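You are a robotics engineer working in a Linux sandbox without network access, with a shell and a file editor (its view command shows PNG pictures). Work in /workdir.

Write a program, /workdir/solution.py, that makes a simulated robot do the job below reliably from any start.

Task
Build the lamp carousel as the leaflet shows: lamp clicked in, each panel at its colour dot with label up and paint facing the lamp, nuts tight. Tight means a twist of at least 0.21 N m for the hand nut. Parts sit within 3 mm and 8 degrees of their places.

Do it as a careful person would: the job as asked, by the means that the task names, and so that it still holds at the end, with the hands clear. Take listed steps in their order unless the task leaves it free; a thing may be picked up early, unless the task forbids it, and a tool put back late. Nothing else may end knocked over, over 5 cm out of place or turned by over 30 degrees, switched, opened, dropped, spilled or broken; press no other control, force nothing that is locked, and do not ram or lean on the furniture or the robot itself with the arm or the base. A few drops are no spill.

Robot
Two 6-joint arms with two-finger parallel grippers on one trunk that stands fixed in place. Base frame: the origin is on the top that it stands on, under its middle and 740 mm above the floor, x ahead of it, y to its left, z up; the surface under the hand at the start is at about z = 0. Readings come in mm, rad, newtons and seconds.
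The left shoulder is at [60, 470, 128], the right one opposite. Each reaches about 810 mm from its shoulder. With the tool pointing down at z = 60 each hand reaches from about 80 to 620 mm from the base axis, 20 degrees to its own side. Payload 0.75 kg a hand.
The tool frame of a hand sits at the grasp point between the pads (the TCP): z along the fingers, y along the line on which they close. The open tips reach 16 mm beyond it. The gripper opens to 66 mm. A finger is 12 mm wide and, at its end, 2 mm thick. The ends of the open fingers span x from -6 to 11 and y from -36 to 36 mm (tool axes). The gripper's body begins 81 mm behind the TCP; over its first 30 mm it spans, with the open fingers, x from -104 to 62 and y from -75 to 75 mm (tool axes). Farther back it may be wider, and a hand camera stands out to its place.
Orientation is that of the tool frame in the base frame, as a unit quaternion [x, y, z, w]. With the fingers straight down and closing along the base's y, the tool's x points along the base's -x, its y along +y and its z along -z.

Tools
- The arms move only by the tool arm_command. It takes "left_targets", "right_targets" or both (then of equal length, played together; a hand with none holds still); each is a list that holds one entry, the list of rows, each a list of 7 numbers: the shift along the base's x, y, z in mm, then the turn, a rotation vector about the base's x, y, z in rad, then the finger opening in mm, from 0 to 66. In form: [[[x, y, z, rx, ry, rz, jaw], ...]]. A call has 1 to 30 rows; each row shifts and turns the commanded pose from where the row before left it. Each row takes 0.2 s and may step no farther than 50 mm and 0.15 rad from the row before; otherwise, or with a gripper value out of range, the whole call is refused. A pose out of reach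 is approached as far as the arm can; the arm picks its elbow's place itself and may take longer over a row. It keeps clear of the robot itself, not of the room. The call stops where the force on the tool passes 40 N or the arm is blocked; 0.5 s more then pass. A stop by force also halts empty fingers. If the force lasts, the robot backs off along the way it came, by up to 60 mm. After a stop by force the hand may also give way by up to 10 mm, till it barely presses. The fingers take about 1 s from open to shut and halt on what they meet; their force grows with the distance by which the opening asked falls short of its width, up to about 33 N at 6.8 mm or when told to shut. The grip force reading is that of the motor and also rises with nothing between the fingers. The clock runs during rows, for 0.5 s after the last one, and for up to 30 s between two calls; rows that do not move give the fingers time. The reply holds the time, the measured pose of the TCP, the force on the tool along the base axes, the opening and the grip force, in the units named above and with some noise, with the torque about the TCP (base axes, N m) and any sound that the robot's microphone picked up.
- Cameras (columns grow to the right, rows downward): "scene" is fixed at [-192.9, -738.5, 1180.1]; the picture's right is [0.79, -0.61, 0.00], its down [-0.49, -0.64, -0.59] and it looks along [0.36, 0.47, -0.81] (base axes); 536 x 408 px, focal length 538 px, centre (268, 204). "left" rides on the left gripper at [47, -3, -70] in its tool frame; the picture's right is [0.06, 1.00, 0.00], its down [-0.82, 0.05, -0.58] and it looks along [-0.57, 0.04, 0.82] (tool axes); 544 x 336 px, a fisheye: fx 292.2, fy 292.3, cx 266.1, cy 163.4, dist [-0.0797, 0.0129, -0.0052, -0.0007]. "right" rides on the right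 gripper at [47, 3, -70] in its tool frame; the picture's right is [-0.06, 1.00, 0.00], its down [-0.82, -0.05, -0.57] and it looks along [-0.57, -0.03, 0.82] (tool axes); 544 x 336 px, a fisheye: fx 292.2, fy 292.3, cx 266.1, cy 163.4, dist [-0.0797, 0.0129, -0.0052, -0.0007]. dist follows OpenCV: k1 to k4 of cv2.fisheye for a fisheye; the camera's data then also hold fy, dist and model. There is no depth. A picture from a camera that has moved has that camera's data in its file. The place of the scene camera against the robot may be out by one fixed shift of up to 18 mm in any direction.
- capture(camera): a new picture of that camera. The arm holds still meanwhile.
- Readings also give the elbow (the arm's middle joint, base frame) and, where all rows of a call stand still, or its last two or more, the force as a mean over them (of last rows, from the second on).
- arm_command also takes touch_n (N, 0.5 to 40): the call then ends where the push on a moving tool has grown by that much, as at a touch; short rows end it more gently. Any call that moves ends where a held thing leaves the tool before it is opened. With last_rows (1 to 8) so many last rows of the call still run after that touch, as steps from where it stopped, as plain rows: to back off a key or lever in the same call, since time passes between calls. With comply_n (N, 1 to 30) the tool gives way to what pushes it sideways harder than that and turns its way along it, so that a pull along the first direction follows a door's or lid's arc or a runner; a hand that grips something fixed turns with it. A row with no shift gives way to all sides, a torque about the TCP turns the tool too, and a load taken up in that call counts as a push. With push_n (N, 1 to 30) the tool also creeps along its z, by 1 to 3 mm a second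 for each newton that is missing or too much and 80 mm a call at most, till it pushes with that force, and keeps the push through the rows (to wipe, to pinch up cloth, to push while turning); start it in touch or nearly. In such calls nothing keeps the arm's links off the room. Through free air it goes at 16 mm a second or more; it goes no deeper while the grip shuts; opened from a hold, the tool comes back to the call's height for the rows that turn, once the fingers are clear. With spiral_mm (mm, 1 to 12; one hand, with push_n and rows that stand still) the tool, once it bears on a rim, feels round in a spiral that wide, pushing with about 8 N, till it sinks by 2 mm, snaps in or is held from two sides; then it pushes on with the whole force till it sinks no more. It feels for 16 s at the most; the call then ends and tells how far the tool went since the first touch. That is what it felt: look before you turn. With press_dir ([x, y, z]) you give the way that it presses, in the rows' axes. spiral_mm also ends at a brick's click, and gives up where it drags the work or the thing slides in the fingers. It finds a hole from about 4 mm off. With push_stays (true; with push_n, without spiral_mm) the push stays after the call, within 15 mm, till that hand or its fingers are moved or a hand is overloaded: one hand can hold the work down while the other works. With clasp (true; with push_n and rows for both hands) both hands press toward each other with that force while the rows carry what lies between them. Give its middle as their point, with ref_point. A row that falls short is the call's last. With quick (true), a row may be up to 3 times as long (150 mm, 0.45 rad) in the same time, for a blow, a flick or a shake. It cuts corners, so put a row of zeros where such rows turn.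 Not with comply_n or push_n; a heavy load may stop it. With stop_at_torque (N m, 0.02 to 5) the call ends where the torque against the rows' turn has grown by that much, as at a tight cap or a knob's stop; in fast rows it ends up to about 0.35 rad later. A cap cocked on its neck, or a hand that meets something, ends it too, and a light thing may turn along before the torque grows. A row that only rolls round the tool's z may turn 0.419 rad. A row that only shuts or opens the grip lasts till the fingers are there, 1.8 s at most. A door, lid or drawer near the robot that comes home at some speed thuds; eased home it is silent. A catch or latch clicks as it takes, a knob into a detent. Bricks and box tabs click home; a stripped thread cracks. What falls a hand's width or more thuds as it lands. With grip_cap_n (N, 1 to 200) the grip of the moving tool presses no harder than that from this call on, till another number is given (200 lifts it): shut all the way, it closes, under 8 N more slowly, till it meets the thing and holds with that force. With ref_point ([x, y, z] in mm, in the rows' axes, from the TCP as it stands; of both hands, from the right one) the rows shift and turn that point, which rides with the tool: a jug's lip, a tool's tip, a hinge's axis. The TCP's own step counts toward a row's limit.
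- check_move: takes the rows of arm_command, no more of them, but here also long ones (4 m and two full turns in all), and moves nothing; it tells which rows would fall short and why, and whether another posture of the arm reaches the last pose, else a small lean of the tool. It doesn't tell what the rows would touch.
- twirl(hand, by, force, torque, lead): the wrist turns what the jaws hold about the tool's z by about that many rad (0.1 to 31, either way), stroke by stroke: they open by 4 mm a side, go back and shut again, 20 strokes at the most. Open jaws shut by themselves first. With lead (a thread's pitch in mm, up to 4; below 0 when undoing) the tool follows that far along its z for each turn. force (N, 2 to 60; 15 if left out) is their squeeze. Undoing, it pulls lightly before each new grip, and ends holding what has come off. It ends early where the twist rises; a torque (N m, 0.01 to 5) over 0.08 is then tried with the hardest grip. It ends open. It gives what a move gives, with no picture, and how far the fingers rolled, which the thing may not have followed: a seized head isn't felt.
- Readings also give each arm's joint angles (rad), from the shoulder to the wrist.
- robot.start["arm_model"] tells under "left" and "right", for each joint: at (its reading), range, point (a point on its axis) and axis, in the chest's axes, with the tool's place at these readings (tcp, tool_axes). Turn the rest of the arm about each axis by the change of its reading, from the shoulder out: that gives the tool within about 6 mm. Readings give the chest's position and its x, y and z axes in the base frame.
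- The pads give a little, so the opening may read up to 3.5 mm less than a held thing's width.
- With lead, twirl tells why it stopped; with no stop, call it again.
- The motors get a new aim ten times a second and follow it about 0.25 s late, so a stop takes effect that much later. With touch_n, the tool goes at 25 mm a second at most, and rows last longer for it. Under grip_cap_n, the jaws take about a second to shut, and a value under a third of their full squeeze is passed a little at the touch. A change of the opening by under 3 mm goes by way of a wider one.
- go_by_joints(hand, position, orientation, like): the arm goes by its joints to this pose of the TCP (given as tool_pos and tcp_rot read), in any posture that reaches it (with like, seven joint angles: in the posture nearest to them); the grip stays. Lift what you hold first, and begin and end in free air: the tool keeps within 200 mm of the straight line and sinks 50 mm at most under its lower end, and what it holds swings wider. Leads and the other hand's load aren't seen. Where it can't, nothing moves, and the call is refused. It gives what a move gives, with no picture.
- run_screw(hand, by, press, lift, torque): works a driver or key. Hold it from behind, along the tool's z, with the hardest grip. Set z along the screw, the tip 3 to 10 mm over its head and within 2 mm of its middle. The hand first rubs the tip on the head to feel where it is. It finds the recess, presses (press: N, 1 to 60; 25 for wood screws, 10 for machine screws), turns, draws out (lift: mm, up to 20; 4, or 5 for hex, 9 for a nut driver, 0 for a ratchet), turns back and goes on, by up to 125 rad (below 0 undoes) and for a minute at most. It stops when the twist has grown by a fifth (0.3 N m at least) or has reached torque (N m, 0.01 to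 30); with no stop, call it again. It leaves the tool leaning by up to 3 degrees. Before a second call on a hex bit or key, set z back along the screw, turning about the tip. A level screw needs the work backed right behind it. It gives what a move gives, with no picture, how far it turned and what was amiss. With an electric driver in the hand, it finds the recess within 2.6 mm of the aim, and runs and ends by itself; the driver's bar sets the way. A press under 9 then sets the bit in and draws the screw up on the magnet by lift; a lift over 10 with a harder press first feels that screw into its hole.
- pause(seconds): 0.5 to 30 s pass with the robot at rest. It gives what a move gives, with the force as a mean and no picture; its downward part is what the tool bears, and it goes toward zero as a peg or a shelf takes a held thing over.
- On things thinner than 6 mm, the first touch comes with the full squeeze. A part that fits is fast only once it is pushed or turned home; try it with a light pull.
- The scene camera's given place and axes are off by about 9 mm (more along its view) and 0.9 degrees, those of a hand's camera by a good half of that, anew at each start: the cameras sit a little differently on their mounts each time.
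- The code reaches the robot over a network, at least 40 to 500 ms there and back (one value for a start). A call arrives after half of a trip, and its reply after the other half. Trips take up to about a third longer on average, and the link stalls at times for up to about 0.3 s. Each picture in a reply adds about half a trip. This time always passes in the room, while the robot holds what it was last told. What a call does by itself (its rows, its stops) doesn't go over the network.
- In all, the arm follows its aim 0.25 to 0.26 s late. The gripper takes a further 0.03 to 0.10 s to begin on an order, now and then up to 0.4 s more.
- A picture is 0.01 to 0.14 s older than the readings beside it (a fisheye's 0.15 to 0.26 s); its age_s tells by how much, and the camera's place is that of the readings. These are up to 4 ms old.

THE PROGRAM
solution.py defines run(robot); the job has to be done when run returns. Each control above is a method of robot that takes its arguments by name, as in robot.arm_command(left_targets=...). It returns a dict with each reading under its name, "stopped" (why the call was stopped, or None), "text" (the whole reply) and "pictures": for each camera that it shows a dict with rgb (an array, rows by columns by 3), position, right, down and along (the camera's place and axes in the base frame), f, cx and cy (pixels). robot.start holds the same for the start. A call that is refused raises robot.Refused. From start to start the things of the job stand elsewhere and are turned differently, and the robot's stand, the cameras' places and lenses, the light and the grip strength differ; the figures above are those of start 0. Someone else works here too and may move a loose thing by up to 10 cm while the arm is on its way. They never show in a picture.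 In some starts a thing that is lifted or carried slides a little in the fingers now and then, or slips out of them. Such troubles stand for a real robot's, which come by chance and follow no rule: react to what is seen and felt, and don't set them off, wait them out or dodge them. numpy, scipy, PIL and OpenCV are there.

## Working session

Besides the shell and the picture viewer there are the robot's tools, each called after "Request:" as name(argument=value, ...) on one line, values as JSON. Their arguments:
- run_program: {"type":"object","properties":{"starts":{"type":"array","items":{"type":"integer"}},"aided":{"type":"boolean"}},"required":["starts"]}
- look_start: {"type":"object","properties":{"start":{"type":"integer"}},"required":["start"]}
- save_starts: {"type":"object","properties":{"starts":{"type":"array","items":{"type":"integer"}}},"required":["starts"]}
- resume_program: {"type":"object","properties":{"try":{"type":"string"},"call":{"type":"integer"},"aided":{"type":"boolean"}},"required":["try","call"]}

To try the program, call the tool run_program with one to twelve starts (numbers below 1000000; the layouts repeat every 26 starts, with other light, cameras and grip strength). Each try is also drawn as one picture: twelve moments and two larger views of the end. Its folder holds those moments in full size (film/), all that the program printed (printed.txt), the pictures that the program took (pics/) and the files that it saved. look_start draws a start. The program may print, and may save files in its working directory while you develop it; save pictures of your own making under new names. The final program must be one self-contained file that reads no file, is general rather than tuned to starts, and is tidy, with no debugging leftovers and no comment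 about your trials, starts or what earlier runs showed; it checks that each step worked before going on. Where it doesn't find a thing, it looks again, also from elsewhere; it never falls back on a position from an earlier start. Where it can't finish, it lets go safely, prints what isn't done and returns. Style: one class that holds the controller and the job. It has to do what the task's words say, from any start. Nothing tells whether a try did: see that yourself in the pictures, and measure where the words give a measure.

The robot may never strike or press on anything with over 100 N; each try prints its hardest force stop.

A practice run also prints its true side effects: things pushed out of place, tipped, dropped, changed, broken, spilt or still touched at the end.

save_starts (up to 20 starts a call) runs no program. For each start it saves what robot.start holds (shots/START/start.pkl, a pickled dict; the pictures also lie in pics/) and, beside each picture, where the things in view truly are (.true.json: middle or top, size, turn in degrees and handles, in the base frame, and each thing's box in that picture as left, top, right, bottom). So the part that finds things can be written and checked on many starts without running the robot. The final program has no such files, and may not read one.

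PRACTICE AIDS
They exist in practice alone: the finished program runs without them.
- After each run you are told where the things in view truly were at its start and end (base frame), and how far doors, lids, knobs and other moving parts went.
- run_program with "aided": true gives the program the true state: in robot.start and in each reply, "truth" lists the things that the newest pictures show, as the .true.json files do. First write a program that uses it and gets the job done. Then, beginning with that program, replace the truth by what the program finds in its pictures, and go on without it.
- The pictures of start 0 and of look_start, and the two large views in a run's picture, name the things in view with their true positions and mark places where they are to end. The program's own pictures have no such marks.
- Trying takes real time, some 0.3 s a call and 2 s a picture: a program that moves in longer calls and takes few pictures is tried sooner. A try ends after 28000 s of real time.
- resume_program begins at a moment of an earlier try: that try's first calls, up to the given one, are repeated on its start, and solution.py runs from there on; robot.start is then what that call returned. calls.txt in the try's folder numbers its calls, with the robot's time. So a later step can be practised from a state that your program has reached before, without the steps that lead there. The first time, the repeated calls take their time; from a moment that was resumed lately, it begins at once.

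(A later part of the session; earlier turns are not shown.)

```bash
cd /workdir && head -c 28000 src/e_hands.py
```

```text
    # ------------------------------------------------------------ choosing grips and views

    def other(self, arm):
        return self.right if arm is self.left else self.left

    def merit(self, arm, tools, rise, opening, solids):
        """How comfortable each tool pose is, also when drawn back or raised; below zero it is of no use."""
        flat = tools.reshape(-1, 4, 4)
        joints, margin = self.joints_for(arm, np.array([flat, flat @ shift(0, 0, -HOVER), shift(0, 0, rise) @ flat]))
        margin, room = margin.min(0), np.zeros(len(flat))
        room[(margin > 0) & (steepness(flat) > 0)] = 12
        for postures in joints:
            good = np.flatnonzero(room > 1.5)
            if len(good):
                room[good] = np.minimum(room[good], self.room(arm, postures[good], solids, opening))
        out = np.sqrt(np.clip(margin / 30, 0, 1)) * (abs(room) / 12) ** 0.7 * (1 - 0.03 * joints[0, :, 5] ** 2) * (1 - 0.1 * joints[0, :, 3] ** 2)
        for side, tool in self.misfits:
            out *= 1 - 0.8 * (side == arm.name) * np.exp(-(((flat - tool)[:, :3] * (2, 2, 2, 0.015)) ** 2).sum((1, 2)))
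        return np.where(room > 1.5, out, -1).reshape(tools.shape[:-2])

    def seat_merit(self, arm, thing, seat, options=None):
        """The merit of each of these grips, or of the usual ones, for each turn of a part that sits in a seat."""
        hold = HOLDS[thing.kind]
        options = hold.grips if options is None else options
        tools = self.frame(seat.parent) @ seat.local @ hold.turns[:, None] @ options @ shift(0, 0, -seat.slack)
        merit = self.merit(arm, tools, seat.gates[0] + 8, min(hold.opening, hold.width + 10), self.solids((thing, self.left, self.right)))
        return merit * np.exp(-(np.arccos(np.clip(-options[:, 2, 2], -1, 1)) / seat.lean) ** 2)

    def plan(self, thing, seat, stops=(), least=0.25):
        """The next move that brings a part to a seat, by way of one of the stops if need be."""
        hold = HOLDS[thing.kind]
        upright = hold.grips[:, 2, 2] ** 2 * np.where(hold.grips[:, 2, 0] > 0.01, 0.9, 1)

        def merits(place):
            return [self.seat_merit(arm, thing, place) for arm in self.arms.values()]

        def lifting(frame, place):
            return merits(seat_on(None, frame, place.gates[0] + 10, slack=place.slack))

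        def hop(start, end, place):
            moves = []
            for arm, here, there in zip(self.arms.values(), start, end):
                merit = np.maximum(here.max(0), 0) * np.maximum(there.max(0), 0) * upright
                best = merit.argmax()
                moves.append(Record(merit=merit[best], arm=arm, hold=hold, grip=hold.turns[here[:, best].argmax()] @ hold.grips[best], seat=place))
            return max(moves, key=lambda move: move.merit)

        start, end = lifting(self.frame(thing), thing.seat), merits(seat)
        moves = [hop(start, end, seat)]
        for stop in stops if moves[0].merit < least else ():
            middle = lifting(self.frame(stop.parent) @ stop.local, stop)
            moves.append(hop(start, middle, stop))
            moves[-1].merit = 0.6 * min(moves[-1].merit, hop(middle, end, seat).merit)
        return max(moves, key=lambda move: move.merit)

    def destination(self, move, seats):
        """The seat that a part in the hand can go to with the grip as it truly is, the first one for choice, or None."""
        thing, usual, grip = move.arm.held, HOLDS[move.arm.held.kind], inverse(move.arm.held.local)
        if length(apply(grip, PINCH) - apply(move.grip, PINCH)) < 7 and length(grip[2, :3] - move.grip[2, :3]) < 0.15:
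            if move.seat:
                return move.seat
            grip = move.grip
        if move.hold.width != usual.width or apply(grip, PINCH)[2] < apply(usual.grips[0], PINCH)[2] - 25:
            return None
        merits = [self.seat_merit(move.arm, thing, seat, grip[None]).max() * (0.4 if k else 1) for k, seat in enumerate(seats)]
        return seats[np.argmax(merits)] if max(merits) > 1e-3 else None

    def expected_news(self, arm, thing, camera, solids):
        """What a picture from this camera pose would tell about a thing."""
        edges, frame = self.visible_edges(thing, camera, solids), inverse(camera) @ self.frame(thing)
        edges = edges[in_view(arm.window, project(arm.window.lens, apply(frame, edges[:, :3])))]
        if len(edges) < 15:
            return np.zeros((6, 6))
        _, normals, slope = edge_geometry(arm.window, edges, frame)
        return edge_news(slope, normals, np.full(len(edges), 0.5), np.zeros(len(edges)))[0]

    def viewpoints(self, arm, point, solids, near=140, far=280):
        """Tool poses in free air from which the camera has a point in view, the nearest first."""
        found = np.zeros((0, 4, 4))
        for _ in range(8):
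            yaw, lean, off, aside, distance = self.rng.uniform((-np.pi, -0.2, 0.25, -0.2, near), (np.pi, 1.1, 0.65, 0.2, far), (500, 5)).T
            target = arm.camera.local[:3, 3] + distance[:, None] * unit(np.c_[-np.sin(off), aside, np.cos(off)])
            tools = pose(place=point) @ pointing(yaw, lean) @ pose(place=-target)
            joints, margin = self.joints_for(arm, tools)
            good = (margin > 8) & (abs(joints[:, 5]) < 2.2) & (abs(joints[:, 3]) < 1.6)
            if good.any():
                found = np.vstack([found, tools[good][self.room(arm, joints[good], solids, 66) > 24]])
            if len(found) > 20:
                break
        return found[np.argsort(length((found @ arm.camera.local)[:, :3, 3] - point))]

    def watch(self, arm, thing, anchor, room_for=()):
        """Takes a hand to a new place, where its camera tells most about the foot of a thing against another one."""
        frame, prior = self.frame(thing), self.doubt(thing, anchor) + np.diag(np.repeat([1, 0.01], 3) ** 2)
        tools = self.viewpoints(arm, frame[:3, 3], self.solids((arm,)) + list(room_for))
        tools = tools[np.unique((np.linspace(0, 1, 24, endpoint=False) ** 1.5 * len(tools)).astype(int))[:len(tools)]]
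        hiding = [self.solids((arm, each), cameras=True) for each in (thing, anchor)]
        carry, costs = adjoint(self.relative(anchor, thing)), []
        for camera in tools @ arm.camera.local:
            own, frames = (self.expected_news(arm, each, camera, solids) for each, solids in zip((thing, anchor), hiding))
            own *= clarity(thing.kind, apply(inverse(frame), camera[:3, 3])) * min(1, length((camera - self.frame(arm.camera))[:3, 3]) / 90) ** 3
            vague = np.diag(np.repeat([3, 0.02], 3) ** -2.0)
            noise = np.linalg.inv(own + 1e-4 * vague) + carry @ np.linalg.inv(frames + vague) @ carry.T
            left = prior - prior @ np.linalg.solve(prior + noise, prior)
            costs.append(np.diag(left) @ (1, 1, 0.3, 900, 900, 900 * (len(HOLDS[thing.kind].turns) < 24)))
        return any(self.visit(arm, tool) for tool in tools[np.argsort(costs)[:4]])

    def visit(self, arm, tool):
        """Takes a hand to a viewpoint and gets empty fingers out of the picture. Tells whether there was a way."""
        arrived = self.travel(arm, tool, optional=True)
        if arrived and arm.held is None and arm.jaw < 60:
            self.set_jaw(arm, 66)
        return arrived

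    def park(self, arm, optional=False):
        """Takes a hand back towards its own shoulder, high above the work. Tells whether it has moved."""
        tool = shift(250, arm.side * 370, 290) @ pointing(-arm.side * 0.5, 0)
        return length(self.frame(arm)[:3, 3] - tool[:3, 3]) > 20 and self.travel(arm, tool, optional)

    def hold_up(self, arm, height, axis, way):
        """Holds a part over the middle of the table, with one of its axes turned some way, for the other hand to look at."""
        yaw, lean, roll = self.rng.uniform((0.5, 0, -3), (2, 1.3, 3), (200, 3)).T
        tools = shift(290, arm.side * 60, height) @ pointing(-arm.side * yaw, lean) @ spin(2, roll)
        frames, merit = tools @ arm.held.local, self.merit(arm, tools, 0, arm.opening, self.solids((arm.held, self.left, self.right)))
        merit *= np.exp(3 * frames[:, :3, :3] @ axis @ way) * self.gaps_under(arm.held, frames).clip(0)
        self.park(self.other(arm))
        self.travel(arm, tools[merit.argmax()])

    # ------------------------------------------------------------ taking and putting

    def servo(self, arm, goal, point, look, near, turn_within):
        """Moves and looks until a hand is near the pose that goal() gives, best of all at one point of its tool frame."""
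        for step in range(5):
            tool = goal()
            miss = length((apply(tool, point) - apply(self.frame(arm), point)) * (1, 1, 0.4))
            if miss > 20 or step < 3 and length(to_twist(inverse(self.frame(arm)) @ tool)[3:]) > turn_within:
                self.travel(arm, tool)
            elif step and miss < near:
                return
            self.settle(arm, apply(tool, point), point, near / 2, 2)
            look()

    def locate(self, arm, thing):
        """Finds a thing in a new picture. It may have been shifted a little, or what it stands in may have."""
        shot = self.snap(arm)
        if thing.seat.slack or thing is self.other(arm).held:
            found = self.see(shot, thing, 0.45, tumbled(thing.kind, 4, 0.04))
        elif thing.parent is None:
            found = self.see(shot, thing, 0.5, SHIFTED + (thing.kind == "nut") * spread(0, 0, 0, 0, 0, 0.25))
        else:
            under = None if thing.kind == "nut" else self.see(shot, thing.parent, 0.45, SHIFTED)
            found = self.see(shot, thing, 0.45)
            if under is not None:
                found = under
            elif found is False:
                self.loosen(thing.parent, SHIFTED)
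                found = self.see(shot, thing, 0.6)
        if not found:
            raise RuntimeError(f"the {thing.name} isn't where it was")

    def approach(self, thing, move):
        """Brings the open fingers round a thing, or as far round a fallen one as the table lets them."""
        arm, blocked = move.arm, thing.seat.slack > 0 and thing.parent is None
        arm.hold, arm.jaw = move.hold, float(move.hold.opening)
        self.servo(arm, lambda: self.frame(thing) @ move.grip @ shift(0, 0, -HOVER), PINCH, lambda: self.locate(arm, thing), 8, 1.5 * DEG)
        for back, within in ((22, 3), (thing.seat.slack + 1, 0.8)) if blocked else ((22, 3), (7, 2), (0, 0.8)):
            self.settle(arm, apply(self.frame(thing) @ move.grip, PINCH - back * Z), PINCH, within, 4)
        if blocked:
            self.slide(arm, apply(self.frame(thing) @ move.grip, PINCH) - apply(self.frame(arm), PINCH), PINCH, 4, False)

    def shut_on(self, arm, thing, force):
        self.set_jaw(arm, 0, force)
        if not self.feels(arm):
            raise RuntimeError(f"the fingers missed the {thing.name}")

    def take(self, thing, move):
        self.approach(thing, move)
        self.shut_on(move.arm, thing, move.hold.force)
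        self.grasped(move.arm, thing)
        self.settle(move.arm, apply(self.frame(move.arm), PINCH) + (thing.seat.gates[0] + self.headroom(thing)) * Z, PINCH, 2, 2)
        self.check_load(move.arm, self.snap(move.arm))

    @staticmethod
    def headroom(thing):
        """How high a held part is carried over things. It may slide down, and droop if it is held far from its middle."""
        return 20 + 0.25 * length(apply(inverse(thing.local), PINCH)[:2])

    @staticmethod
    def feels(arm):
        return max(arm.hold.width - 5, 0.8) < arm.opening < arm.hold.width + 3

    def grasped(self, arm, thing):
        """The fingers have centred a part between them, and turned it to lie along their pads."""
        arm.held, self.unseen, thin = thing, 0, arm.hold.width < 5
        self.attach(thing, arm)
        pinch, across = apply(inverse(thing.local), PINCH), thing.local[1, :3]
        middle = pinch * (0, thin, 1) + 85 * unit(pinch * (1, 1, 0)) * (thing.kind == "ring")
        self.loosen(thing, self.play(arm, 0.6, 1.5, 0.012, 0.03) + (thing.kind == "nut") * spread(1, 1, 1, 0, 0, 0.1))
        axes = [Z] + [np.cross(Z, X if thin else unit(middle * (1, 1, 0)))] * (thin or thing.kind == "ring")
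        slopes = np.array([np.r_[across, np.cross(middle, across)]] + [np.r_[0, 0, 0, np.cross(axis, across)] for axis in axes])
        miss = np.array([apply(thing.local, middle)[1]] + [axis @ across for axis in axes])
        self.constrain(thing, arm, np.linalg.lstsq(slopes, -miss, rcond=None)[0], slopes, [0.25] + [0.003 if thin else 0.012] * len(axes))

    def centre(self, arm):
        """Forgets what pictures have told of a held part, in case one of them was misread."""
        self.assume(arm.held, arm, arm.held.local, np.zeros(6))
        self.loosen(arm.held, tumbled(arm.held.kind, 2, 0.02))
        self.grasped(arm, arm.held)

    @staticmethod
    def play(arm, along, across, pitch, roll):
        """Doubt about a held part: shifts along and across the pads, and turns within them and against them."""
        if arm.hold.width < 5:
            across, roll = 0.15 * min(across, 1.5), 0.15 * min(roll, 0.03)
        about = adjoint(inverse(arm.held.local) @ pose(place=PINCH))
        return about @ spread(along, across, along, roll, pitch, roll) @ about.T

    def notice_slide(self, arm, shot):
        """Looks whether a long part has slid down in the fingers, which only its ends show, and not when it is seen edge-on."""
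        if MIDDLE[arm.held.kind] < 50 or shot.arm is arm and arm.hold.width < 5:
            return
        down = np.r_[-self.frame(arm.held)[2, :3], 0, 0, 0]
        slack = 10 ** 2 * np.outer(down, down) + self.play(arm, 1, 0.2, 0.02, 0.003)
        here, lower = self.match(shot, arm.held), self.match(shot, arm.held, slack)
        if here and lower.share > 0.6 and lower.score > here.score + 5 and lower.twist @ down > 3:
            self.note("SLID", arm.held.name, round(lower.twist @ down, 1))
            self.loosen(arm.held, slack)

    def check_load(self, arm, shot):
        """Finds a held part in a picture. It may have slid or swung, which for a small one only the nearer camera can tell."""
        if not self.feels(arm):
            raise RuntimeError(f"the {arm.held.name} has slipped out")
        self.loosen(arm.held, self.play(arm, 0.15, 0.1, 0.002, 0.001))
        self.notice_slide(arm, shot)
        near = shot.arm is arm or arm.held.kind not in SQUAT
        for least, slack in SLIPS if near else SLIPS[:1]:
            found = self.see(shot, arm.held, least, self.play(arm, *slack) if near else None)
            if found is not False:
                break
        self.unseen = 0 if found else self.unseen + (found is False)
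        if self.unseen: self.note("UNSEEN", self.unseen, arm.held.name)
        if self.unseen > 3:
            raise RuntimeError(f"the {arm.held.name} doesn't show in the hand")

    def look_over(self, arm, seat, lookers):
        """Finds a held part and what it is to go on in new pictures."""
        found = []
        for looker in lookers:
            shot = self.snap(looker)
            if seat.parent is not None:
                found.append(self.see(shot, seat.parent, 0.45, SHIFTED))
            if seat.parent is not None and arm.held.kind == "nut":
                found.append(self.see(shot, *self.named("ring")))
            self.check_load(arm, shot)
        if False in found and not any(found):
            raise RuntimeError(f"the {seat.parent.name} isn't where it was")

    def put(self, arm, seat):
        """Lets the part in a hand down into a seat while the other hand watches. Returns its pose there."""
        thing, helper = arm.held, self.other(arm)
        local = seat.local @ HOLDS[thing.kind].turns[self.seat_merit(arm, thing, seat, inverse(thing.local)[None]).argmax()]

        def goal(height):
            return self.frame(seat.parent) @ shift(0, 0, height) @ local @ inverse(thing.local)

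        def aim(gate, views):
            for view in range(views):
                if view == 0 or np.linalg.eigvalsh(self.doubt(thing, seat.parent)[:2, :2])[-1] > 0.5 ** 2:
                    self.watch(helper, thing, seat.parent, placed(goal(0), SWEEP if thing.kind == "nut" else hand_solids(arm.opening)))
                    self.look_over(arm, seat, [helper])
            self.servo(arm, lambda: goal(gate + 5), thing.local[:3, 3], lambda: self.look_over(arm, seat, (arm, helper)), 2.5, DEG)

        if not self.travel(arm, goal(seat.gates[0] + self.headroom(thing)), optional=True):
            self.travel(arm, goal(seat.gates[0] + self.headroom(thing) / 2))
        self.look_over(arm, seat, [arm])
        if seat.parent is None:
            self.lower(arm, local, seat, 12, 0)
            return local
        for gate, end in zip(seat.gates, [height + 8 for height in seat.gates[1:]] + [0]):
            for attempt, feeler in enumerate(FEELERS):
                if attempt % 6 == 5:
                    self.centre(arm)
                aim(gate, 2 * (attempt == 0 or attempt % 3 == 2))
                aimed = local @ shift(*feeler, 0)
                self.settle(arm, apply(self.frame(seat.parent) @ aimed, (gate + 3) * Z), thing.local[:3, 3], 0.45)
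                passed = self.lower(arm, aimed, seat, gate, end)
                if self.bites(arm) if thing.kind == "nut" else passed and (end or self.is_down(arm, aimed, seat)):
                    break
                self.loosen(thing, self.play(arm, 0.7, 0.2, 0.01, 0.003))
                self.slide(arm, (gate + 6 - self.height_over(thing, seat)) * Z, thing.local[:3, 3], free=False)
            else:
                raise RuntimeError(f"the {thing.name} doesn't go in")
        return local

    def height_over(self, thing, seat):
        return (inverse(seat.local) @ self.relative(thing, seat.parent))[2, 3]

    def lower(self, arm, local, seat, gate, end):
        """Lets a part down past a gate, in steps so short that it only leans where it catches. Tells whether it got down."""
        thing = arm.held
        for height in [level for level in (gate - 3, gate - 8, gate - 17, gate - 45, gate - 85) if level > end + 2] + [end]:
            lever = 0.7 * (gate - height) * Z
            point = apply(thing.local, lever)
            for _ in range(2):
                self.slide(arm, apply(self.frame(seat.parent) @ local, lever + height * Z) - apply(self.frame(arm), point), point, 6, False)
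                self.note("lower", height, to_twist(inverse(local) @ self.relative(thing, seat.parent)) * np.repeat([1, 1 / DEG], 3), self.reply[arm.name + "_contact_force"])
                if self.height_over(thing, seat) < height + {0: seat.near, gate - 3: 5}.get(height, 3):
                    break
            else:
                return False
        return True

    def is_down(self, arm, local, seat):
        """Looks whether a part has truly gone down, and not just slid up in the fingers, and helps it on."""
        for _ in range(3):
            self.loosen(arm.held, self.play(arm, 0.7, 0.2, 0.005, 0.003))
            self.look_over(arm, seat, (arm, self.other(arm)))
            self.note("down?", to_twist(inverse(local) @ self.relative(arm.held, seat.parent)) * np.repeat([1, 1 / DEG], 3))
            if self.unseen > 1 or length(self.relative(arm.held, seat.parent)[:2, 2]) > 7 * DEG:
                break
            if self.height_over(arm.held, seat) < seat.near:
                return True
            if not self.lower(arm, local, seat, 0, 0):
                break
        return False

    def release(self, arm, seat, local):
        """Lets go of a part. A panel is first held loosely until it has come to rest."""
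        thing = arm.held
        if thing.kind == "panel":
            self.set_jaw(arm, LOOSELY)
            self.send(arm, [arm.command] * 6, free=False)
        self.set_jaw(arm, min(arm.hold.opening, arm.hold.width + 10))
        arm.held, thing.seat = None, seat
        self.assume(thing, seat.parent, local, (0.6, 0.6, 0.6, 0.01, 0.02, 0.015) if seat.parent else (2, 2, 0.02, 1e-4, 1e-4, 0.2 if thing.kind == "nut" else 0.03))
        self.slide(arm, -35 * self.frame(arm)[:3, 2], PINCH)

    def lean_of(self, panel):
        """How far a panel leans outward in its slot, from a picture that shows it nearly edge-on."""
        slot, solids = self.frame(self.base) @ panel.seat.local, self.solids((panel, self.left, self.right), cameras=True)
        edges = apply(slot, lattice([0], (-25, 25), (60, 90, 118)))

        def liking(eye):
            way = unit(apply(inverse(slot), eye) - 80 * Z)
            return 0.15 * (way[0] > 0) - 2 * abs(abs(way[0]) - 0.3) - abs(way[2] - 0.55) - hidden(eye, edges, solids).mean()

        for least in (0.6, 0.57, 0.54, 0.5, 0.45):
            shot = self.look_at(apply(slot, 55 * Z), 170, 280, liking)
            self.assume(panel, self.base, panel.seat.local, (0.4, 0.6, 0.3, 0.003, 0.05, 0.008))
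            if self.see(shot, self.base, 0.45, SHIFTED) and self.see(shot, panel, least):
                self.note("STANCE", panel.name, round(panel.seat.local[:3, 0] @ panel.local[:3, 2] / DEG, 1), "least", least)
                return panel.seat.local[:3, 0] @ panel.local[:3, 2]
        raise RuntimeError(f"the {panel.name} doesn't show in its slot")

    def stand_upright(self, panel):
        """Nudges a panel that leans with loosely closed fingers, each time a little farther against its lean, until it stands."""
        goal = panel.seat.local
        for _ in range(7):
            lean = self.lean_of(panel)
            if abs(lean) < UPRIGHT:
                return
            goal, self.nudged = goal @ shift(-0.5 * np.sign(lean), 0, 0), True
            move = self.plan(panel, panel.seat)
            self.note("STRAIGHTEN", panel.name, move.arm.name, round(move.merit, 3), "lean", round(np.arccos(-move.grip[2, 2] * 0.99999) / DEG))
            if move.merit <= 0:
                break
            self.park(self.other(move.arm))
            self.approach(panel, move)
            self.set_jaw(move.arm, LOOSELY)
            self.settle(move.arm, apply(self.frame(self.base) @ goal @ move.grip, PINCH), PINCH, 0.8)
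            move.arm.held = panel
            self.release(move.arm, panel.seat, panel.seat.local)
        print(f"The {panel.name} may still lean in its slot.")

    # ------------------------------------------------------------ screwing

    def roll(self, arm, angle, down=0.0, lead=0.0):
        """Turns a hand about its own axis while it goes down and its joints' aims change by lead. Returns the wrist's twist."""
        start, shares = chain(arm.name, solve_joints(arm.name, arm.command)[0] + lead)[-1], np.linspace(0, 1, 2 + int(abs(angle) / 0.144))[1:]
        self.send(arm, start @ shift(0, 0, down * shares) @ spin(2, angle * shares), free=False)
        self.note("roll", round(angle, 2), "T", self.reply[arm.name + "_torque"], "F", self.reply[arm.name + "_contact_force"], "w", arm.opening, "lag6", round(solve_joints(arm.name, arm.command)[0][5] - arm.joints[5], 3), "nut in tool", [apply(self.relative(each, arm), 11 * Z).round(1) for each in self.named("nut") if length(self.relative(each, arm)[:3, 3]) < 50])
        return -arm.command[:3, 2] @ self.reply[arm.name + "_torque"]

    def wrist_range(self, arm, limit):
        """The angles between which a hand that stands over the carousel can roll freely."""
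        angles, now = np.linspace(-limit - 0.2, limit + 0.2, 25), np.clip(arm.joints[5], -limit, limit)
        room = self.room(arm, arm.joints + np.outer(angles - arm.joints[5], np.eye(6)[5]), self.solids((arm, arm.held, *self.family(self.base))))
        ends = angles[(room < 8) | (abs(angles) > limit + 0.1)]
        return max(ends[ends < now], default=now - 0.2) + 0.2, min(ends[ends > now], default=now + 0.2) - 0.2

    def holds_fast(self, arm):
        """Tries with a light pull whether a part that the hand presses down has become fast. If so, the hand eases off."""
        pressing, height = arm.command, self.frame(arm)[2, 3]
        self.slide(arm, 5 * Z, PINCH, free=False)
        self.note("PULL", round(self.frame(arm)[2, 3] - height, 1), self.reply[arm.name + "_contact_force"])
        if self.frame(arm)[2, 3] > height + 0.7:
            return False
        self.send(arm, [pressing @ shift(0, 0, -2.5)], free=False)
        return True

    def bites(self, arm):
        """Gives a nut that rests on its rod a first turn. Tells whether the thread holds it."""
        arm.held.turned = min(2.6, self.wrist_range(arm, 2.75)[1] - arm.joints[5])
        self.roll(arm, arm.held.turned, 2.5)
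        if self.holds_fast(arm):
            return True
        self.roll(arm, -arm.held.turned)
        return False

    def regrip(self, arm, nut, wrist, force):
        """Lets go of a nut on its rod, turns the wrist back to an angle and grips the nut again."""
        self.set_jaw(arm, 38)
        lean = length(self.frame(arm)[:2, 2])
        over_ring = apply(self.frame(arm), 16 * Z)[2] - 35 * lean - RING_TOP
        if over_ring < 3.5:
            self.slide(arm, (6 - over_ring) * Z, SPINDLE, free=False)
            nut.eased = 0
        self.roll(arm, wrist - arm.joints[5], 0, nut.eased)
        nut.eased = 0
        self.loosen(nut, spread(0, 0, 0.2, 0, 0, 0.15))
        self.loosen(self.base, 0.1 * SHIFTED)
        self.locate(arm, nut)
        for _ in range(2):
            miss = apply(self.frame(nut), (11 + 8 * lean) * Z) - apply(self.frame(arm), SPINDLE)
            if length(miss * (1, 1, 0.8)) > 1.8:
                self.slide(arm, miss, SPINDLE)
        self.shut_on(arm, nut, force)

    def turn_nut(self, arm, nut, angle):
        """Turns a nut with the big joints at ease, so that they give way to any side. Returns the twist."""
        lead = (solve_joints(arm.name, arm.command)[0] - arm.joints - trailing(arm.name, arm.joints)[0]) * (1, 1, 1, 0, 0, 0)
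        twist = self.roll(arm, angle, LEAD * angle * (nut.turned < RUN_DOWN), -lead)
        nut.eased += lead
        nut.turned += angle
        nut.local = nut.local @ spin(2, -angle)
        nut.local[2, 3] = THREAD_START - LEAD * min(nut.turned, RUN_DOWN)
        return twist

    def tighten(self, arm, nut, limit, twists):
        """Turns a nut on in short steps, but not so far that it works out of the fingers. Tells whether it is tight."""
        start = self.relative(nut, arm)[:2, 3]
        while arm.joints[5] < limit and length(self.relative(nut, arm)[:2, 3] - start) < 2.5 and arm.opening > arm.hold.width - 0.7:
            twists.append(self.turn_nut(arm, nut, 0.25) - np.median(self.idling))
            self.note("TWISTS", np.round(twists, 2), "grip", self.reply[arm.name + "_gripper_force"])
            if twists[-1] > 1.6 * TIGHT or sum(np.array(twists) > 1.1 * TIGHT) > 3:
                return True
        return False

    def screw_down(self, nut, move):
        """Runs a nut down with a light grip, then turns it on in short steps with the hardest one until it is tight."""
        away = length(self.relative(nut, move.arm)[:3, 3]) > 40
        move = self.plan(nut, nut.seat) if away else move
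        arm = move.arm
        self.park(self.other(arm))
        if away:
            self.approach(nut, move)
        (low, high), nut.eased = self.wrist_range(arm, 2.15), 0
        if high - low < 1:
            raise RuntimeError("the hand has no room to turn the nut")
        while nut.turned < RUN_DOWN - 0.5:
            angle = min(high - low, RUN_DOWN - 0.3 - nut.turned)
            self.regrip(arm, nut, np.clip(-angle / 2, low, high - angle), 20)
            self.idling.append(self.turn_nut(arm, nut, angle))
        twists = [0]
        # A hand that has to lean holds best near the middle of its wrist's range, where the fingers close level.
        for start in (-0.9, -0.4, -0.2, -0.6, 0, -0.4):
            self.regrip(arm, nut, np.clip(start, low, high - 1), 200)
            if self.tighten(arm, nut, high, twists):
    
```

```bash
cd /workdir && tail -c +28001 src/e_hands.py; cat src/g_job.py
```

```text
            break
        self.set_jaw(arm, 38)
        self.slide(arm, -35 * self.frame(arm)[:3, 2], PINCH)
        if max(twists) < 1.1 * TIGHT:
            raise RuntimeError("the nut doesn't get tight")
        self.loosen(nut, spread(0, 0, 0.2, 0, 0, 0.2))
        self.locate(arm, nut)
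        self.real(nut)

    # ------------------------------------------------------------ the job

    def free_spots(self, thing):
        """Seats on the bare table that both arms reach best."""
        spots = lattice(range(60, 480, 35), range(-210, 220, 35), [0])
        room = clearance(spots[:, None] + np.outer((60, 110), Z), 0, self.solids((thing, self.left, self.right)), 60)
        spots = spots[(room > 55) & (clearance(spots[:, None] + 45 * Z, 0, self.solids((thing, self.left, self.right)), 60) > 44.9)]
        reach = np.maximum(*(length(spots - shoulder) for shoulder in SHOULDER.values()))
        return [seat_on(None, pose(place=spot), 0) for spot in spots[np.argsort(reach)[:24:2]]]

    def click_in(self, arm):
        """Presses the lamp home. A click between two moves isn't heard, so without one the lamp is tried with a light pull."""
        for _ in range(3):
            for _ in range(4):
                if not self.clicked:
                    self.push(arm, -3 * Z)
            if self.clicked or self.holds_fast(arm):
                return
            self.slide(arm, -6 * Z, PINCH, free=False)
        raise RuntimeError("the lamp didn't click")

    def fetch(self, thing, seat, stops):
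        """Gets a part into a hand, by a grip with which it can go to its seat or to one of the stops."""
        if not any(arm.held is thing for arm in self.arms.values()):
            self.move = self.plan(thing, seat, stops)
            if self.move.merit < 0.01 and thing.seat.slack:
                self.move = max(self.move, self.rescue(thing, seat), key=lambda move: move.merit)
            self.note("===", thing.name, self.move.arm.name, "merit", round(self.move.merit, 3), "lean", round(np.arccos(-self.move.grip[2, 2] * 0.99999) / DEG), "final" if self.move.seat is seat else "relay" if self.move.seat else "rescue", apply(self.move.grip, PINCH))
            if self.move.merit <= 0:
                raise RuntimeError(f"no grip brings the {thing.name} to its place")
            self.park(self.other(self.move.arm))
            self.take(thing, self.move)
        if thing.kind == "panel" and thing.seat.slack:
            self.check_paint(self.move.arm)
        for _ in range(4):
            self.move.seat = self.destination(self.move, [seat, *stops])
            if self.move.seat:
                return
            self.hand_over(self.move.arm, [seat, *stops])
        self.lay_down(self.move.arm)
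        raise RuntimeError(f"no hand got a good hold of the {thing.name}")

    def carry(self, thing, seat, stops):
        """One move of a part, to its seat or to a stop on the way there."""
        self.fetch(thing, seat, stops)
        arm, self.clicked = self.move.arm, False
        local = self.put(arm, self.move.seat)
        if self.move.seat is seat and thing.kind == "nut":
            arm.held, thing.seat = None, seat
            self.assume(thing, self.base, shift(*local[:2, 3], THREAD_START - LEAD * thing.turned)
                        @ spin(2, heading(self.relative(thing, self.base)[:3, 0])), (0.3, 0.3, 0.3, 0.005, 0.005, 0.1))
            return
        if self.move.seat is seat and thing.kind == "lamp":
            self.click_in(arm)
        self.release(arm, self.move.seat, local)
        self.inspect(thing, local, arm)

    def inspect(self, thing, local, arm):
        """Checks that a part has stayed where a hand let go of it."""
        lookers = [self.other(arm), arm, arm, self.other(arm)] if thing.parent else [arm, arm]
        for k, looker in enumerate(lookers):
            if k >= len(lookers) / 2:
                self.watch(looker, thing, self.base)
            shot = self.snap(looker)
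            self.see(shot, self.base)
            if self.see(shot, thing, 0.52, spread(2, 2, 6, 0.03, 0.03, 0.03)):
                self.note("left", k, to_twist(inverse(local) @ thing.local) * np.repeat([1, 1 / DEG], 3))
                self.real(thing)
                if not thing.parent or (thing.local - local)[2, 3] < 4:
                    return
        thing.seat = seat_on(thing.parent, local, thing.seat.gates[0])
        raise RuntimeError(f"the {thing.name} hasn't stayed in place")

    def back_off(self, arm):
        """Opens a hand that carries nothing, and draws a hand out from between the parts."""
        arm.lag = np.zeros(6)
        if arm.held and not self.feels(arm):
            self.lose(arm)
        if arm.held is None and arm.jaw < 1:
            self.set_jaw(arm, arm.opening + 12)
        if self.room(arm, arm.joints, self.solids((self.left, self.right, arm.held))) < 15:
            self.slide(arm, 35 * (Z if arm.held else -self.frame(arm)[:3, 2]), PINCH, free=False)

    def regroup(self, thing):
        """After a mishap: frees the hands, looks over the table and finds again whatever has moved."""
        for arm in self.arms.values():
            with suppress(RuntimeError):
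                self.back_off(arm)
        shots = []
        missing = [each for each in self.things if each.kind in MARKS and each.kind in EDGES and each.parent is None and each is not thing]
        for views in OVERLOOKS:
            shots += self.overlook(views)
            missing = [each for each in missing if not self.find_again(shots, each)]
            if not any(each is self.base for each in missing) and self.recover(shots, thing):
                self.fell_at = None
                return
        raise LookupError(f"lost sight of the {'base' if any(each is self.base for each in missing) else thing.name}")

    def find_again(self, shots, thing):
        """Tells whether a thing on the table is where it was, or else has been found elsewhere."""
        count = self.confirm(shots, thing)
        if thing is not self.base:
            return count != 0 or not thing.seat.slack and self.find(shots, thing.kind, thing)
        if not count:
            self.loosen(thing, 9 * SHIFTED)
        return count or self.confirm(shots, thing) or self.find_base(shots)

    def find_load(self, arm):
        """Has the other hand find a held part anew from several sides, unless it is small. Tells whether its pose is known."""
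        thing, found = arm.held, [self.unseen < 4]
        self.centre(arm)
        if thing.kind not in SQUAT:
            self.hold_up(arm, 200 + 2 * MIDDLE[thing.kind], Z, Z)
            shots = self.views_of(thing, apply(self.frame(thing), MIDDLE[thing.kind] * Z), 3, 170, 280)
            for shot in self.review(shots):
                self.notice_slide(arm, shot)
                found.append(self.see(shot, thing, 0.6, self.play(arm, 8, 4, 0.3, 0.2)))
            if thing.kind == "ring" and any(found[1:]):
                self.find_holes(shots, thing)
        return any(found)

    def recover(self, shots, thing):
        """Makes sure of the part that is wanted, be it in a hand, where it stood, or wherever it has fallen."""
        for arm in self.arms.values():
            if arm.held is thing:
                if self.find_load(arm):
                    return True
                self.lay_down(arm)
        if self.fell_at is not None:
            return self.hunt(shots, thing, self.fell_at)
        middle = apply(self.frame(thing), MIDDLE[thing.kind] * Z)
        if not thing.seat.slack:
            shots += self.views_of(thing, middle, 3, 250, 350)
            if self.confirm(shots[-3:], thing) or thing.kind in MARKS and thing.parent is None and self.find(shots, thing.kind, thing):
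                return True
        return self.hunt(shots, thing, middle)

    def fit(self, thing, seat, stops=()):
        """Brings a part to its seat, going on from wherever a mishap leaves it."""
        trouble, moves, self.misfits = None, 0, []
        for _ in range(10):
            try:
                if trouble:
                    self.regroup(thing)
                trouble = None
                if thing.seat is not seat:
                    spots = self.free_spots(thing) if thing.kind in STANDS_ALONE else []
                    self.carry(thing, seat, [*stops, *spots] if moves < 2 else [])
                    moves += 1
                if thing.seat is seat:
                    if thing.kind == "panel":
                        self.stand_upright(thing)
                    if thing.kind == "nut":
                        self.screw_down(thing, self.move)
                    return
            except RuntimeError as mishap:
                self.note("MISHAP", mishap)
                print(f"Trying again: {mishap}.")
                trouble, moves = mishap, 0
                self.misfits += [(arm.name, self.frame(arm)) for arm in self.arms.values() if self.fell_at is None]
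        raise RuntimeError(f"gave up on the {thing.name}")

    def fit_alike(self, kind, seats, relay):
        """Brings like parts to their seats, the one that is hardest to reach first."""
        parts = self.named(kind)
        seats = sorted(seats, key=lambda seat: self.plan(parts[0], seat).merit)
        for k, seat in enumerate(seats):
            part = max(parts, key=lambda each: self.plan(each, seat, self.free_spots(each)[:4] * (not relay)).merit)
            parts = [each for each in parts if each is not part]
            self.fit(part, seat, seats[k + 1:] * relay)
            self.to_do.remove(kind)

    def go_round(self, slots):
        """Sees to all panels again before the ring covers them, until none has had to be nudged in a whole round."""
        for _ in range(3):
            self.nudged = False
            for name, slot in slots.items():
                self.fit(*self.named(name), slot)
            if not self.nudged:
                return

    def build(self):
        """The steps of the leaflet, in its order."""
        self.survey()
        slots = {colour + " panel": seat_on(self.base, slot, HOLDER_TOP - PLATE) for colour, slot in SLOTS.items()}
        seats = {"lamp": seat_on(self.base, shift(0, 0, PLATE), SOCKET_TOP - PLATE),
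                 "narrow tube": seat_on(self.base, shift(0, 0, PLATE), 126, SOCKET_TOP - PLATE),
                 "wide tube": seat_on(self.base, shift(0, 0, PLATE), 126, HUB_TOP - PLATE),
                 "lid": seat_on(self.base, shift(0, 0, 123), 19), **slots}
        while self.to_do[0] in seats:
            name = self.to_do[0]
            self.fit(*self.named(name), seats[name], [slots[each] for each in self.to_do[1:] if each in slots and name in slots])
            self.to_do.remove(name)
        self.fit_alike("spacer", [seat_on(self.base, rod @ shift(0, 0, PLATE), ROD_TOP - PLATE, near=10) for rod in RODS], True)
        self.go_round(slots)
        self.fit(*self.named("ring"), seat_on(self.base, shift(0, 0, RING_TOP - 6), ROD_TOP - RING_TOP + 6))
        self.to_do.remove("ring")
        self.fit_alike("nut", [seat_on(self.base, rod @ shift(0, 0, ROD_TOP - 3), 3, lean=7 * DEG) for rod in RODS], False)
        self.to_do = [name for name in slots if abs(self.lean_of(*self.named(name))) > TIPPED]
        if self.to_do:
            raise RuntimeError("no hand reaches a panel that has tipped under the ring")

    def withdraw(self):
        """Puts back or lays down what a hand still holds, and takes both hands away from the work. Each has two tries."""
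        for arm in 2 * [self.left, self.right]:
            with suppress(RuntimeError, self.robot.Refused):
                if arm.held and self.feels(arm) and not arm.held.seat.slack:
                    self.release(arm, arm.held.seat, self.put(arm, arm.held.seat))
            with suppress(RuntimeError, self.robot.Refused):
                self.back_off(arm)
                if arm.held:
                    self.lay_down(arm)
                self.park(arm)

    def work(self):
        try:
            self.build()
            print("The carousel is built.")
        except (RuntimeError, LookupError, self.robot.Refused) as reason:
            self.note(__import__("traceback").format_exc())
            print(f"Stopped: {reason}. Not done: {', '.join(self.to_do)}.")
        self.withdraw()


def run(robot):
    Builder(robot).work()
```

```bash
cd /workdir && cat src/f_survey.py
```

```text
    # ------------------------------------------------------------ finding things

    def review(self, shots):
        """Goes through earlier pictures, with the arms believed to stand as they stood then."""
        now = Record(joints=[arm.joints for arm in self.arms.values()])
        for shot in [*shots, now]:
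            for arm, joints in zip(self.arms.values(), shot.joints):
                self.set_joints(arm, joints)
            if shot is not now:
                yield shot

    def camera_of(self, shot):
        return chain(shot.arm.name, shot.joints[shot.arm is self.right], shot.arm.errors)[-1] @ shot.arm.camera.local

    def family(self, thing):
        """A thing and all that rides with it."""
        return [thing] + [rider for each in self.things if each.parent is thing for rider in self.family(each)]

    def tints_at(self, shots, points, grow=1.0):
        """The mean tint at each point over the pictures that show it; grey where none does."""
        total, count, solids = np.zeros((len(points), 3)), 1e-6, self.solids(self.arms.values(), cameras=True)
        for shot in shots:
            camera = self.camera_of(shot)
            pixels = project(shot.lens, apply(inverse(camera), points))
            seen = (in_view(shot, pixels) & ~hidden(camera[:3, 3], points, solids, grow))[:, None]
            total += seen * (tints_of(sample(shot.rgb, pixels[None])[0]).T - (0, *GREY))
            count += seen
        return total / count + (0, *GREY)

    def scan(self, shots, marks, turns, middle, reach, solids=()):
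        """Tries a thing in these turns all over a patch of table, outside the solids. Returns the best score and pose."""
        groups = [(tint, np.round(apply(turns, points) / CELL).astype(int)) for tint, points in marks]
        pad, (rows, columns) = max(abs(cells[..., :2]).max() for _, cells in groups), 2 * (np.array(reach) // CELL).astype(int) + 1
        grid = np.r_[middle[:2], 0] + CELL * np.dstack([*np.indices((rows + 2 * pad, columns + 2 * pad))
                                                        - np.reshape((rows // 2 + pad, columns // 2 + pad), (2, 1, 1)),
                                                        np.zeros((rows + 2 * pad, columns + 2 * pad))])
        planes = {tint: [likeness(tints_of(shot.rgb), tint) for shot in shots] for tint, _ in marks}

        @lru_cache(maxsize=None)
        def layer(tint, level):
            total = np.zeros(grid.shape[:2], np.complex64)
            for shot, plane in zip(shots, planes[tint]):
                camera, points = self.camera_of(shot), grid + level * CELL * Z
                pixels, coarse = project(shot.lens, apply(inverse(camera), points)), points[2::4, 2::4]
                clear = ~hidden(camera[:3, 3], coarse.reshape(-1, 3), solids, 3).reshape(coarse.shape[:2])
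                total += in_view(shot, pixels) * cv2.resize(clear.astype(np.float32), grid.shape[1::-1]) * (sample(plane, pixels) + 1j)
            return total

        places = grid[pad:pad + rows, pad:pad + columns]
        free, best = clearance(places[:, :, None] + 13 * Z, 0, solids) > 12, (-1, None)
        bare = np.float32(clearance(grid[:, :, None] + 3 * Z, 0, solids, 3) > 0)
        for k, turn in enumerate(turns):
            score = free * (sum(bare[pad + x:pad + x + rows, pad + y:pad + y + columns] for x, y, _ in groups[0][1][k]) / len(marks[0][1])) ** 3
            for tint, cells in groups:
                total = sum(layer(tint, z)[pad + x:pad + x + rows, pad + y:pad + y + columns] for x, y, z in cells[k])
                score *= (total.real / (total.imag + 0.15 * len(cells[k]))) ** (1 / len(groups))
            if score.max() > best[0]:
                best = score.max(), pose(place=places.reshape(-1, 3)[score.argmax()]) @ turn
        return best

    def spot(self, shots, kind, middle=TABLE[0], reach=TABLE[1], skip=(), ruled_out=()):
        """Where a thing of this kind stands clear of all others, or None."""
        marks, angles = MARKS[kind]
        turns = shift(0, 0, 14 * (kind == "ring")) @ spin(2, np.arange(*angles) * DEG)
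        taken = [*ROBOT_SOLIDS, *ruled_out, *self.solids((*skip, *self.arms.values()), cameras=True)]
        score, frame = self.scan(shots, marks, turns, middle, reach, taken)
        self.note("spot", kind, round(score, 2), frame[:3, 3].round(), round(heading(frame[:3, 0]) / DEG))
        return frame if score > 0.42 else None

    def turned_to_dots(self, shot, frame):
        """The base's pose, from one that is right but for sixths of a turn; None if the dots don't tell."""
        dots = apply(frame, np.array([apply(slot, DOT) for slot in SLOTS.values()]))
        tints = self.tints_at([shot], (dots[:, None] + circles((0.1, 4), [0], 6)).reshape(-1, 3), -9).reshape(6, -1, 3)
        colours, hues = (tints[..., 1:] - GREY).mean(1), np.array(list(HUES.values())) * DEG
        fits = np.array([np.exp(-(wrapped(heading(colours) - np.roll(hues, k)) / 0.45) ** 2) @ np.minimum(length(colours) / 0.15, 1)
                         for k in range(6)])
        self.note("dots", fits.round(1))
        return frame @ spin(2, fits.argmax() * 60 * DEG) if fits.max() > np.sort(fits)[-2] + 1.3 else None

    def find_base(self, shots):
        """Finds the base in each picture on its own, which also shows how the arms truly stand."""
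        found = False
        for shot in self.review(shots):
            frame = self.spot([shot], "base", *((self.base.local[:3, 3], (90, 90)) if found else TABLE), self.things)
            frame = None if frame is None else self.turned_to_dots(shot, frame)
            if frame is not None:
                if not found:
                    self.base = self.base or self.add("base", frame, np.zeros(6))
                    self.assume(self.base, None, frame, (60, 60, 0.02, 1e-4, 1e-4, 0.2))
                self.constrain(self.base, shot.arm.camera, to_twist(inverse(self.base.local) @ frame), np.eye(6)[[0, 1, 5]], (5, 5, 0.05))
                found = self.see(shot, self.base, 0.55) or found
        return found

    def confirm(self, shots, thing):
        """Takes in what the pictures show of a thing. Returns how many bear it out: 0 if too many don't, None if none could."""
        verdicts = [self.see(shot, thing, 0.6 if thing.kind == "nut" else 0.5) for shot in self.review(shots)]
        self.note("confirm", thing.name, "".join({True: "Y", False: "n", None: "."}[each] for each in verdicts))
        ayes, noes = verdicts.count(True), verdicts.count(False)
        return ayes * (ayes > noes / 2) if ayes + noes else None

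    def make_sure(self, shots, thing):
        """Tells whether a thing is where it is believed to be. Where few pictures show it, free hands take new ones."""
        count = self.confirm(shots, thing)
        if count in (None, 1, 2) and not (self.left.held or self.right.held):
            shots += self.views_of(thing, apply(self.frame(thing), MIDDLE.get(thing.kind, 10) * Z), 2, 300, 400)
            count = self.confirm(shots[-2:], thing)
        return bool(count)

    def find(self, shots, kind, known=None):
        """Looks for a thing that stands on the table, a new one unless one is given. Tells whether it was found."""
        thing = known or self.add(kind, shift(0, 0, -500), np.zeros(6))
        before, ruled_out = (thing.parent, thing.local), []
        for _ in range(3):
            frame = self.spot(shots, kind, *TABLE, self.family(thing) + [self.stand] * (kind == "ring"), ruled_out)
            if frame is None:
                break
            if known and kind == "panel rack":
                frame = frame @ spin(2, np.pi * (frame[:3, 0] @ before[1][:3, 0] < 0))
            self.assume(thing, None, frame, (4, 4, 0.02, 1e-4, 1e-4, {"nut": 0.25, "panel rack": 0.05, "lamp rack": 0.04}.get(kind, 1e-4)))
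            if kind not in EDGES or self.make_sure(shots, thing):
                if kind == "ring":
                    self.find_holes(shots, thing)
                    self.find_stand(shots, thing)
                thing.seat = seat_on(None, thing.local, 0)
                return True
            ruled_out += placed(frame, [drum(8, 0, 20)])
        self.assume(thing, *before, (2, 2, 0.02, 1e-4, 1e-4, 0.02))
        if not known:
            self.things.remove(thing)
        return False

    def find_holes(self, shots, ring):
        """Turns the ring to where its holes show."""
        angles, dents = np.arange(0, 360, 1.5) * DEG, 0
        for shot in shots:
            tints = self.tints_at([shot], apply(self.frame(ring), ROD_CIRCLE * spin(2, angles)[:, :3, 0] + 6 * Z), -2)
            before, after = np.roll(tints, 4, 0), np.roll(tints, -4, 0)
            dent = np.minimum(length(tints - before), length(tints - after)) - length(before - after)
            dents += (np.clip(dent, 0, 0.4) * (np.minimum(before, after)[:, 1] > 0.7)).reshape(3, -1).sum(0)
        dents = dents + 0.7 * (np.roll(dents, 1) + np.roll(dents, -1))
        self.note("holes", dents.argmax() * 1.5, np.sort(dents)[[-1, -3, -6, -10]])
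        self.turn_over(ring, spin(2, angles[dents.argmax()] - 30 * DEG))
        self.loosen(ring, spread(1, 1, 0, 0, 0, 0.02))
        self.confirm(shots, ring)

    def find_stand(self, shots, ring):
        frame = self.spot(shots, "ring stand", ring.local[:3, 3], (4, 4), self.things)
        if frame is not None:
            self.stand = self.stand or self.add("ring stand", frame, np.zeros(6))
            self.stand.local = frame

    def overlook(self, views):
        """Pictures of the table from the free hands, high above it."""
        shots = []
        for arm in self.arms.values():
            self.park(arm)
        for arm in self.arms.values():
            for x, y, yaw, lean in views:
                if arm.held is None and self.visit(arm, shift(x, arm.side * y, 330) @ pointing(-arm.side * yaw * DEG, lean * DEG)):
                    shots.append(self.snap(arm))
            self.park(arm)
        return shots

    def survey(self):
        """Finds the base and everything that stands round it, looking from more places for what doesn't show."""
        for arm in self.arms.values():
            self.prepare(arm, self.robot.start["pictures"][arm.name])
        shots, rounds = self.overlook(OVERLOOKS[0]), list(OVERLOOKS[1:])

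        def seek(*kinds):
            for kind in kinds:
                while not (self.find_base(shots) if kind == "base" else self.find(shots, kind)):
                    if not rounds:
                        raise LookupError(f"didn't find the {kind}")
                    shots.extend(self.overlook(rounds.pop(0)))

        seek("base", "leaflet", "ring", "lamp rack")
        self.add_rider("lamp", seat_on(*self.named("lamp rack"), RACK_PEGS[0], 14), (0.5, 0.5, 0.1, 0.015, 0.015, 1e-4))
        for peg in RACK_PEGS[1:]:
            self.add_rider("spacer", seat_on(*self.named("lamp rack"), peg, 30), (0.5, 0.5, 0.1, 0.01, 0.01, 1e-4))
        seek("panel rack")
        panels = [self.add_rider("panel", seat_on(*self.named("panel rack"), slot, 16), (0.7, 0.8, 0.1, 0.01, 0.03, 0.015)) for slot in RACK_SLOTS]
        seek("wide tube", "narrow tube", "lid", "nut", "nut", "nut")
        self.walls = ROOM_WALLS
        self.tell_apart(shots, panels)

    def named(self, name):
        return [thing for thing in self.things if thing.name == name]

    def add_rider(self, kind, seat, sigma):
        self.add(kind, seat.local, sigma, seat.parent).seat = seat
        return self.things[-1]

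    def tell_apart(self, shots, panels):
        """Finds each panel's painted side and its colour, looking from other sides until all six are told apart."""
        rack, sides, paints = panels[0].parent, spin(2, np.array([0, np.pi])), np.zeros((12, 2))
        for _ in range(6):
            faces = np.vstack([self.frame(panel) @ sides for panel in panels])
            points = apply(faces, lattice([-1.5], (-12, 0, 12), (60, 72, 84)))
            boards = [board for panel in panels for board in placed(self.frame(panel), SOLIDS["panel"])]

            def frontal(eye):
                return -(unit(eye - points[:, 4]) * faces[:, :3, 0]).sum(1)

            def liking(eye):
                return wanted @ (np.clip(frontal(eye), 0, 0.5) * (~hidden(eye, np.vstack(points), boards)).reshape(12, -1).mean(1))

            for shot in shots:
                colours = self.tints_at([shot], np.vstack(points), -0.5)[:, 1:].reshape(12, -1, 2) - GREY
                colours = colours[range(12), np.argsort(length(colours))[:, -3]]
                better = (frontal(self.camera_of(shot)[:3, 3]) > 0.22) & (length(colours) > length(paints))
                paints[better] = colours[better]
            vivid = length(paints).reshape(6, 2)
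            misses = abs(wrapped(heading(paints.reshape(6, 2, 2)[range(6), vivid.argmax(1)])[:, None] - np.array(list(HUES.values())) * DEG))
            names = linear_sum_assignment(misses ** 2)[1]
            told = (vivid.max(1) > np.maximum(0.38, 1.5 * vivid.min(1))) & (misses[range(6), names] < 28 * DEG)
            self.note("paints", vivid.T.round(2).tolist(), names, (misses[range(6), names] / DEG).round())
            if told.all():
                for panel, side, name in zip(panels, sides[vivid.argmax(1)], names):
                    panel.name, panel.local, panel.seat.local = list(HUES)[name] + " panel", panel.local @ side, panel.seat.local @ side
                return
            wanted = np.repeat(~told, 2) * np.where(length(paints) < 0.01, 1, 0.4) * np.tile(self.rng.uniform(0.5, 1, 2), 6)
            shots = [self.look_at(apply(rack.local, 70 * Z), 220, 330, liking)]
            self.confirm(shots, rack)
        raise RuntimeError("couldn't tell the panels apart")

    def look_at(self, point, near, far, liking):
        """A picture of a point by a free hand, from where the camera's place is liked best."""
        views = [(liking((tool @ arm.camera.local)[:3, 3]), arm, tool) for arm in self.arms.values() if arm.held is None
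                 for tool in self.viewpoints(arm, point, self.solids((arm,)), near, far)]
        for _, arm, tool in sorted(views, key=lambda view: -view[0])[:5]:
            if self.visit(arm, tool):
                return self.snap(arm)
        raise RuntimeError("found no place to look from")
```

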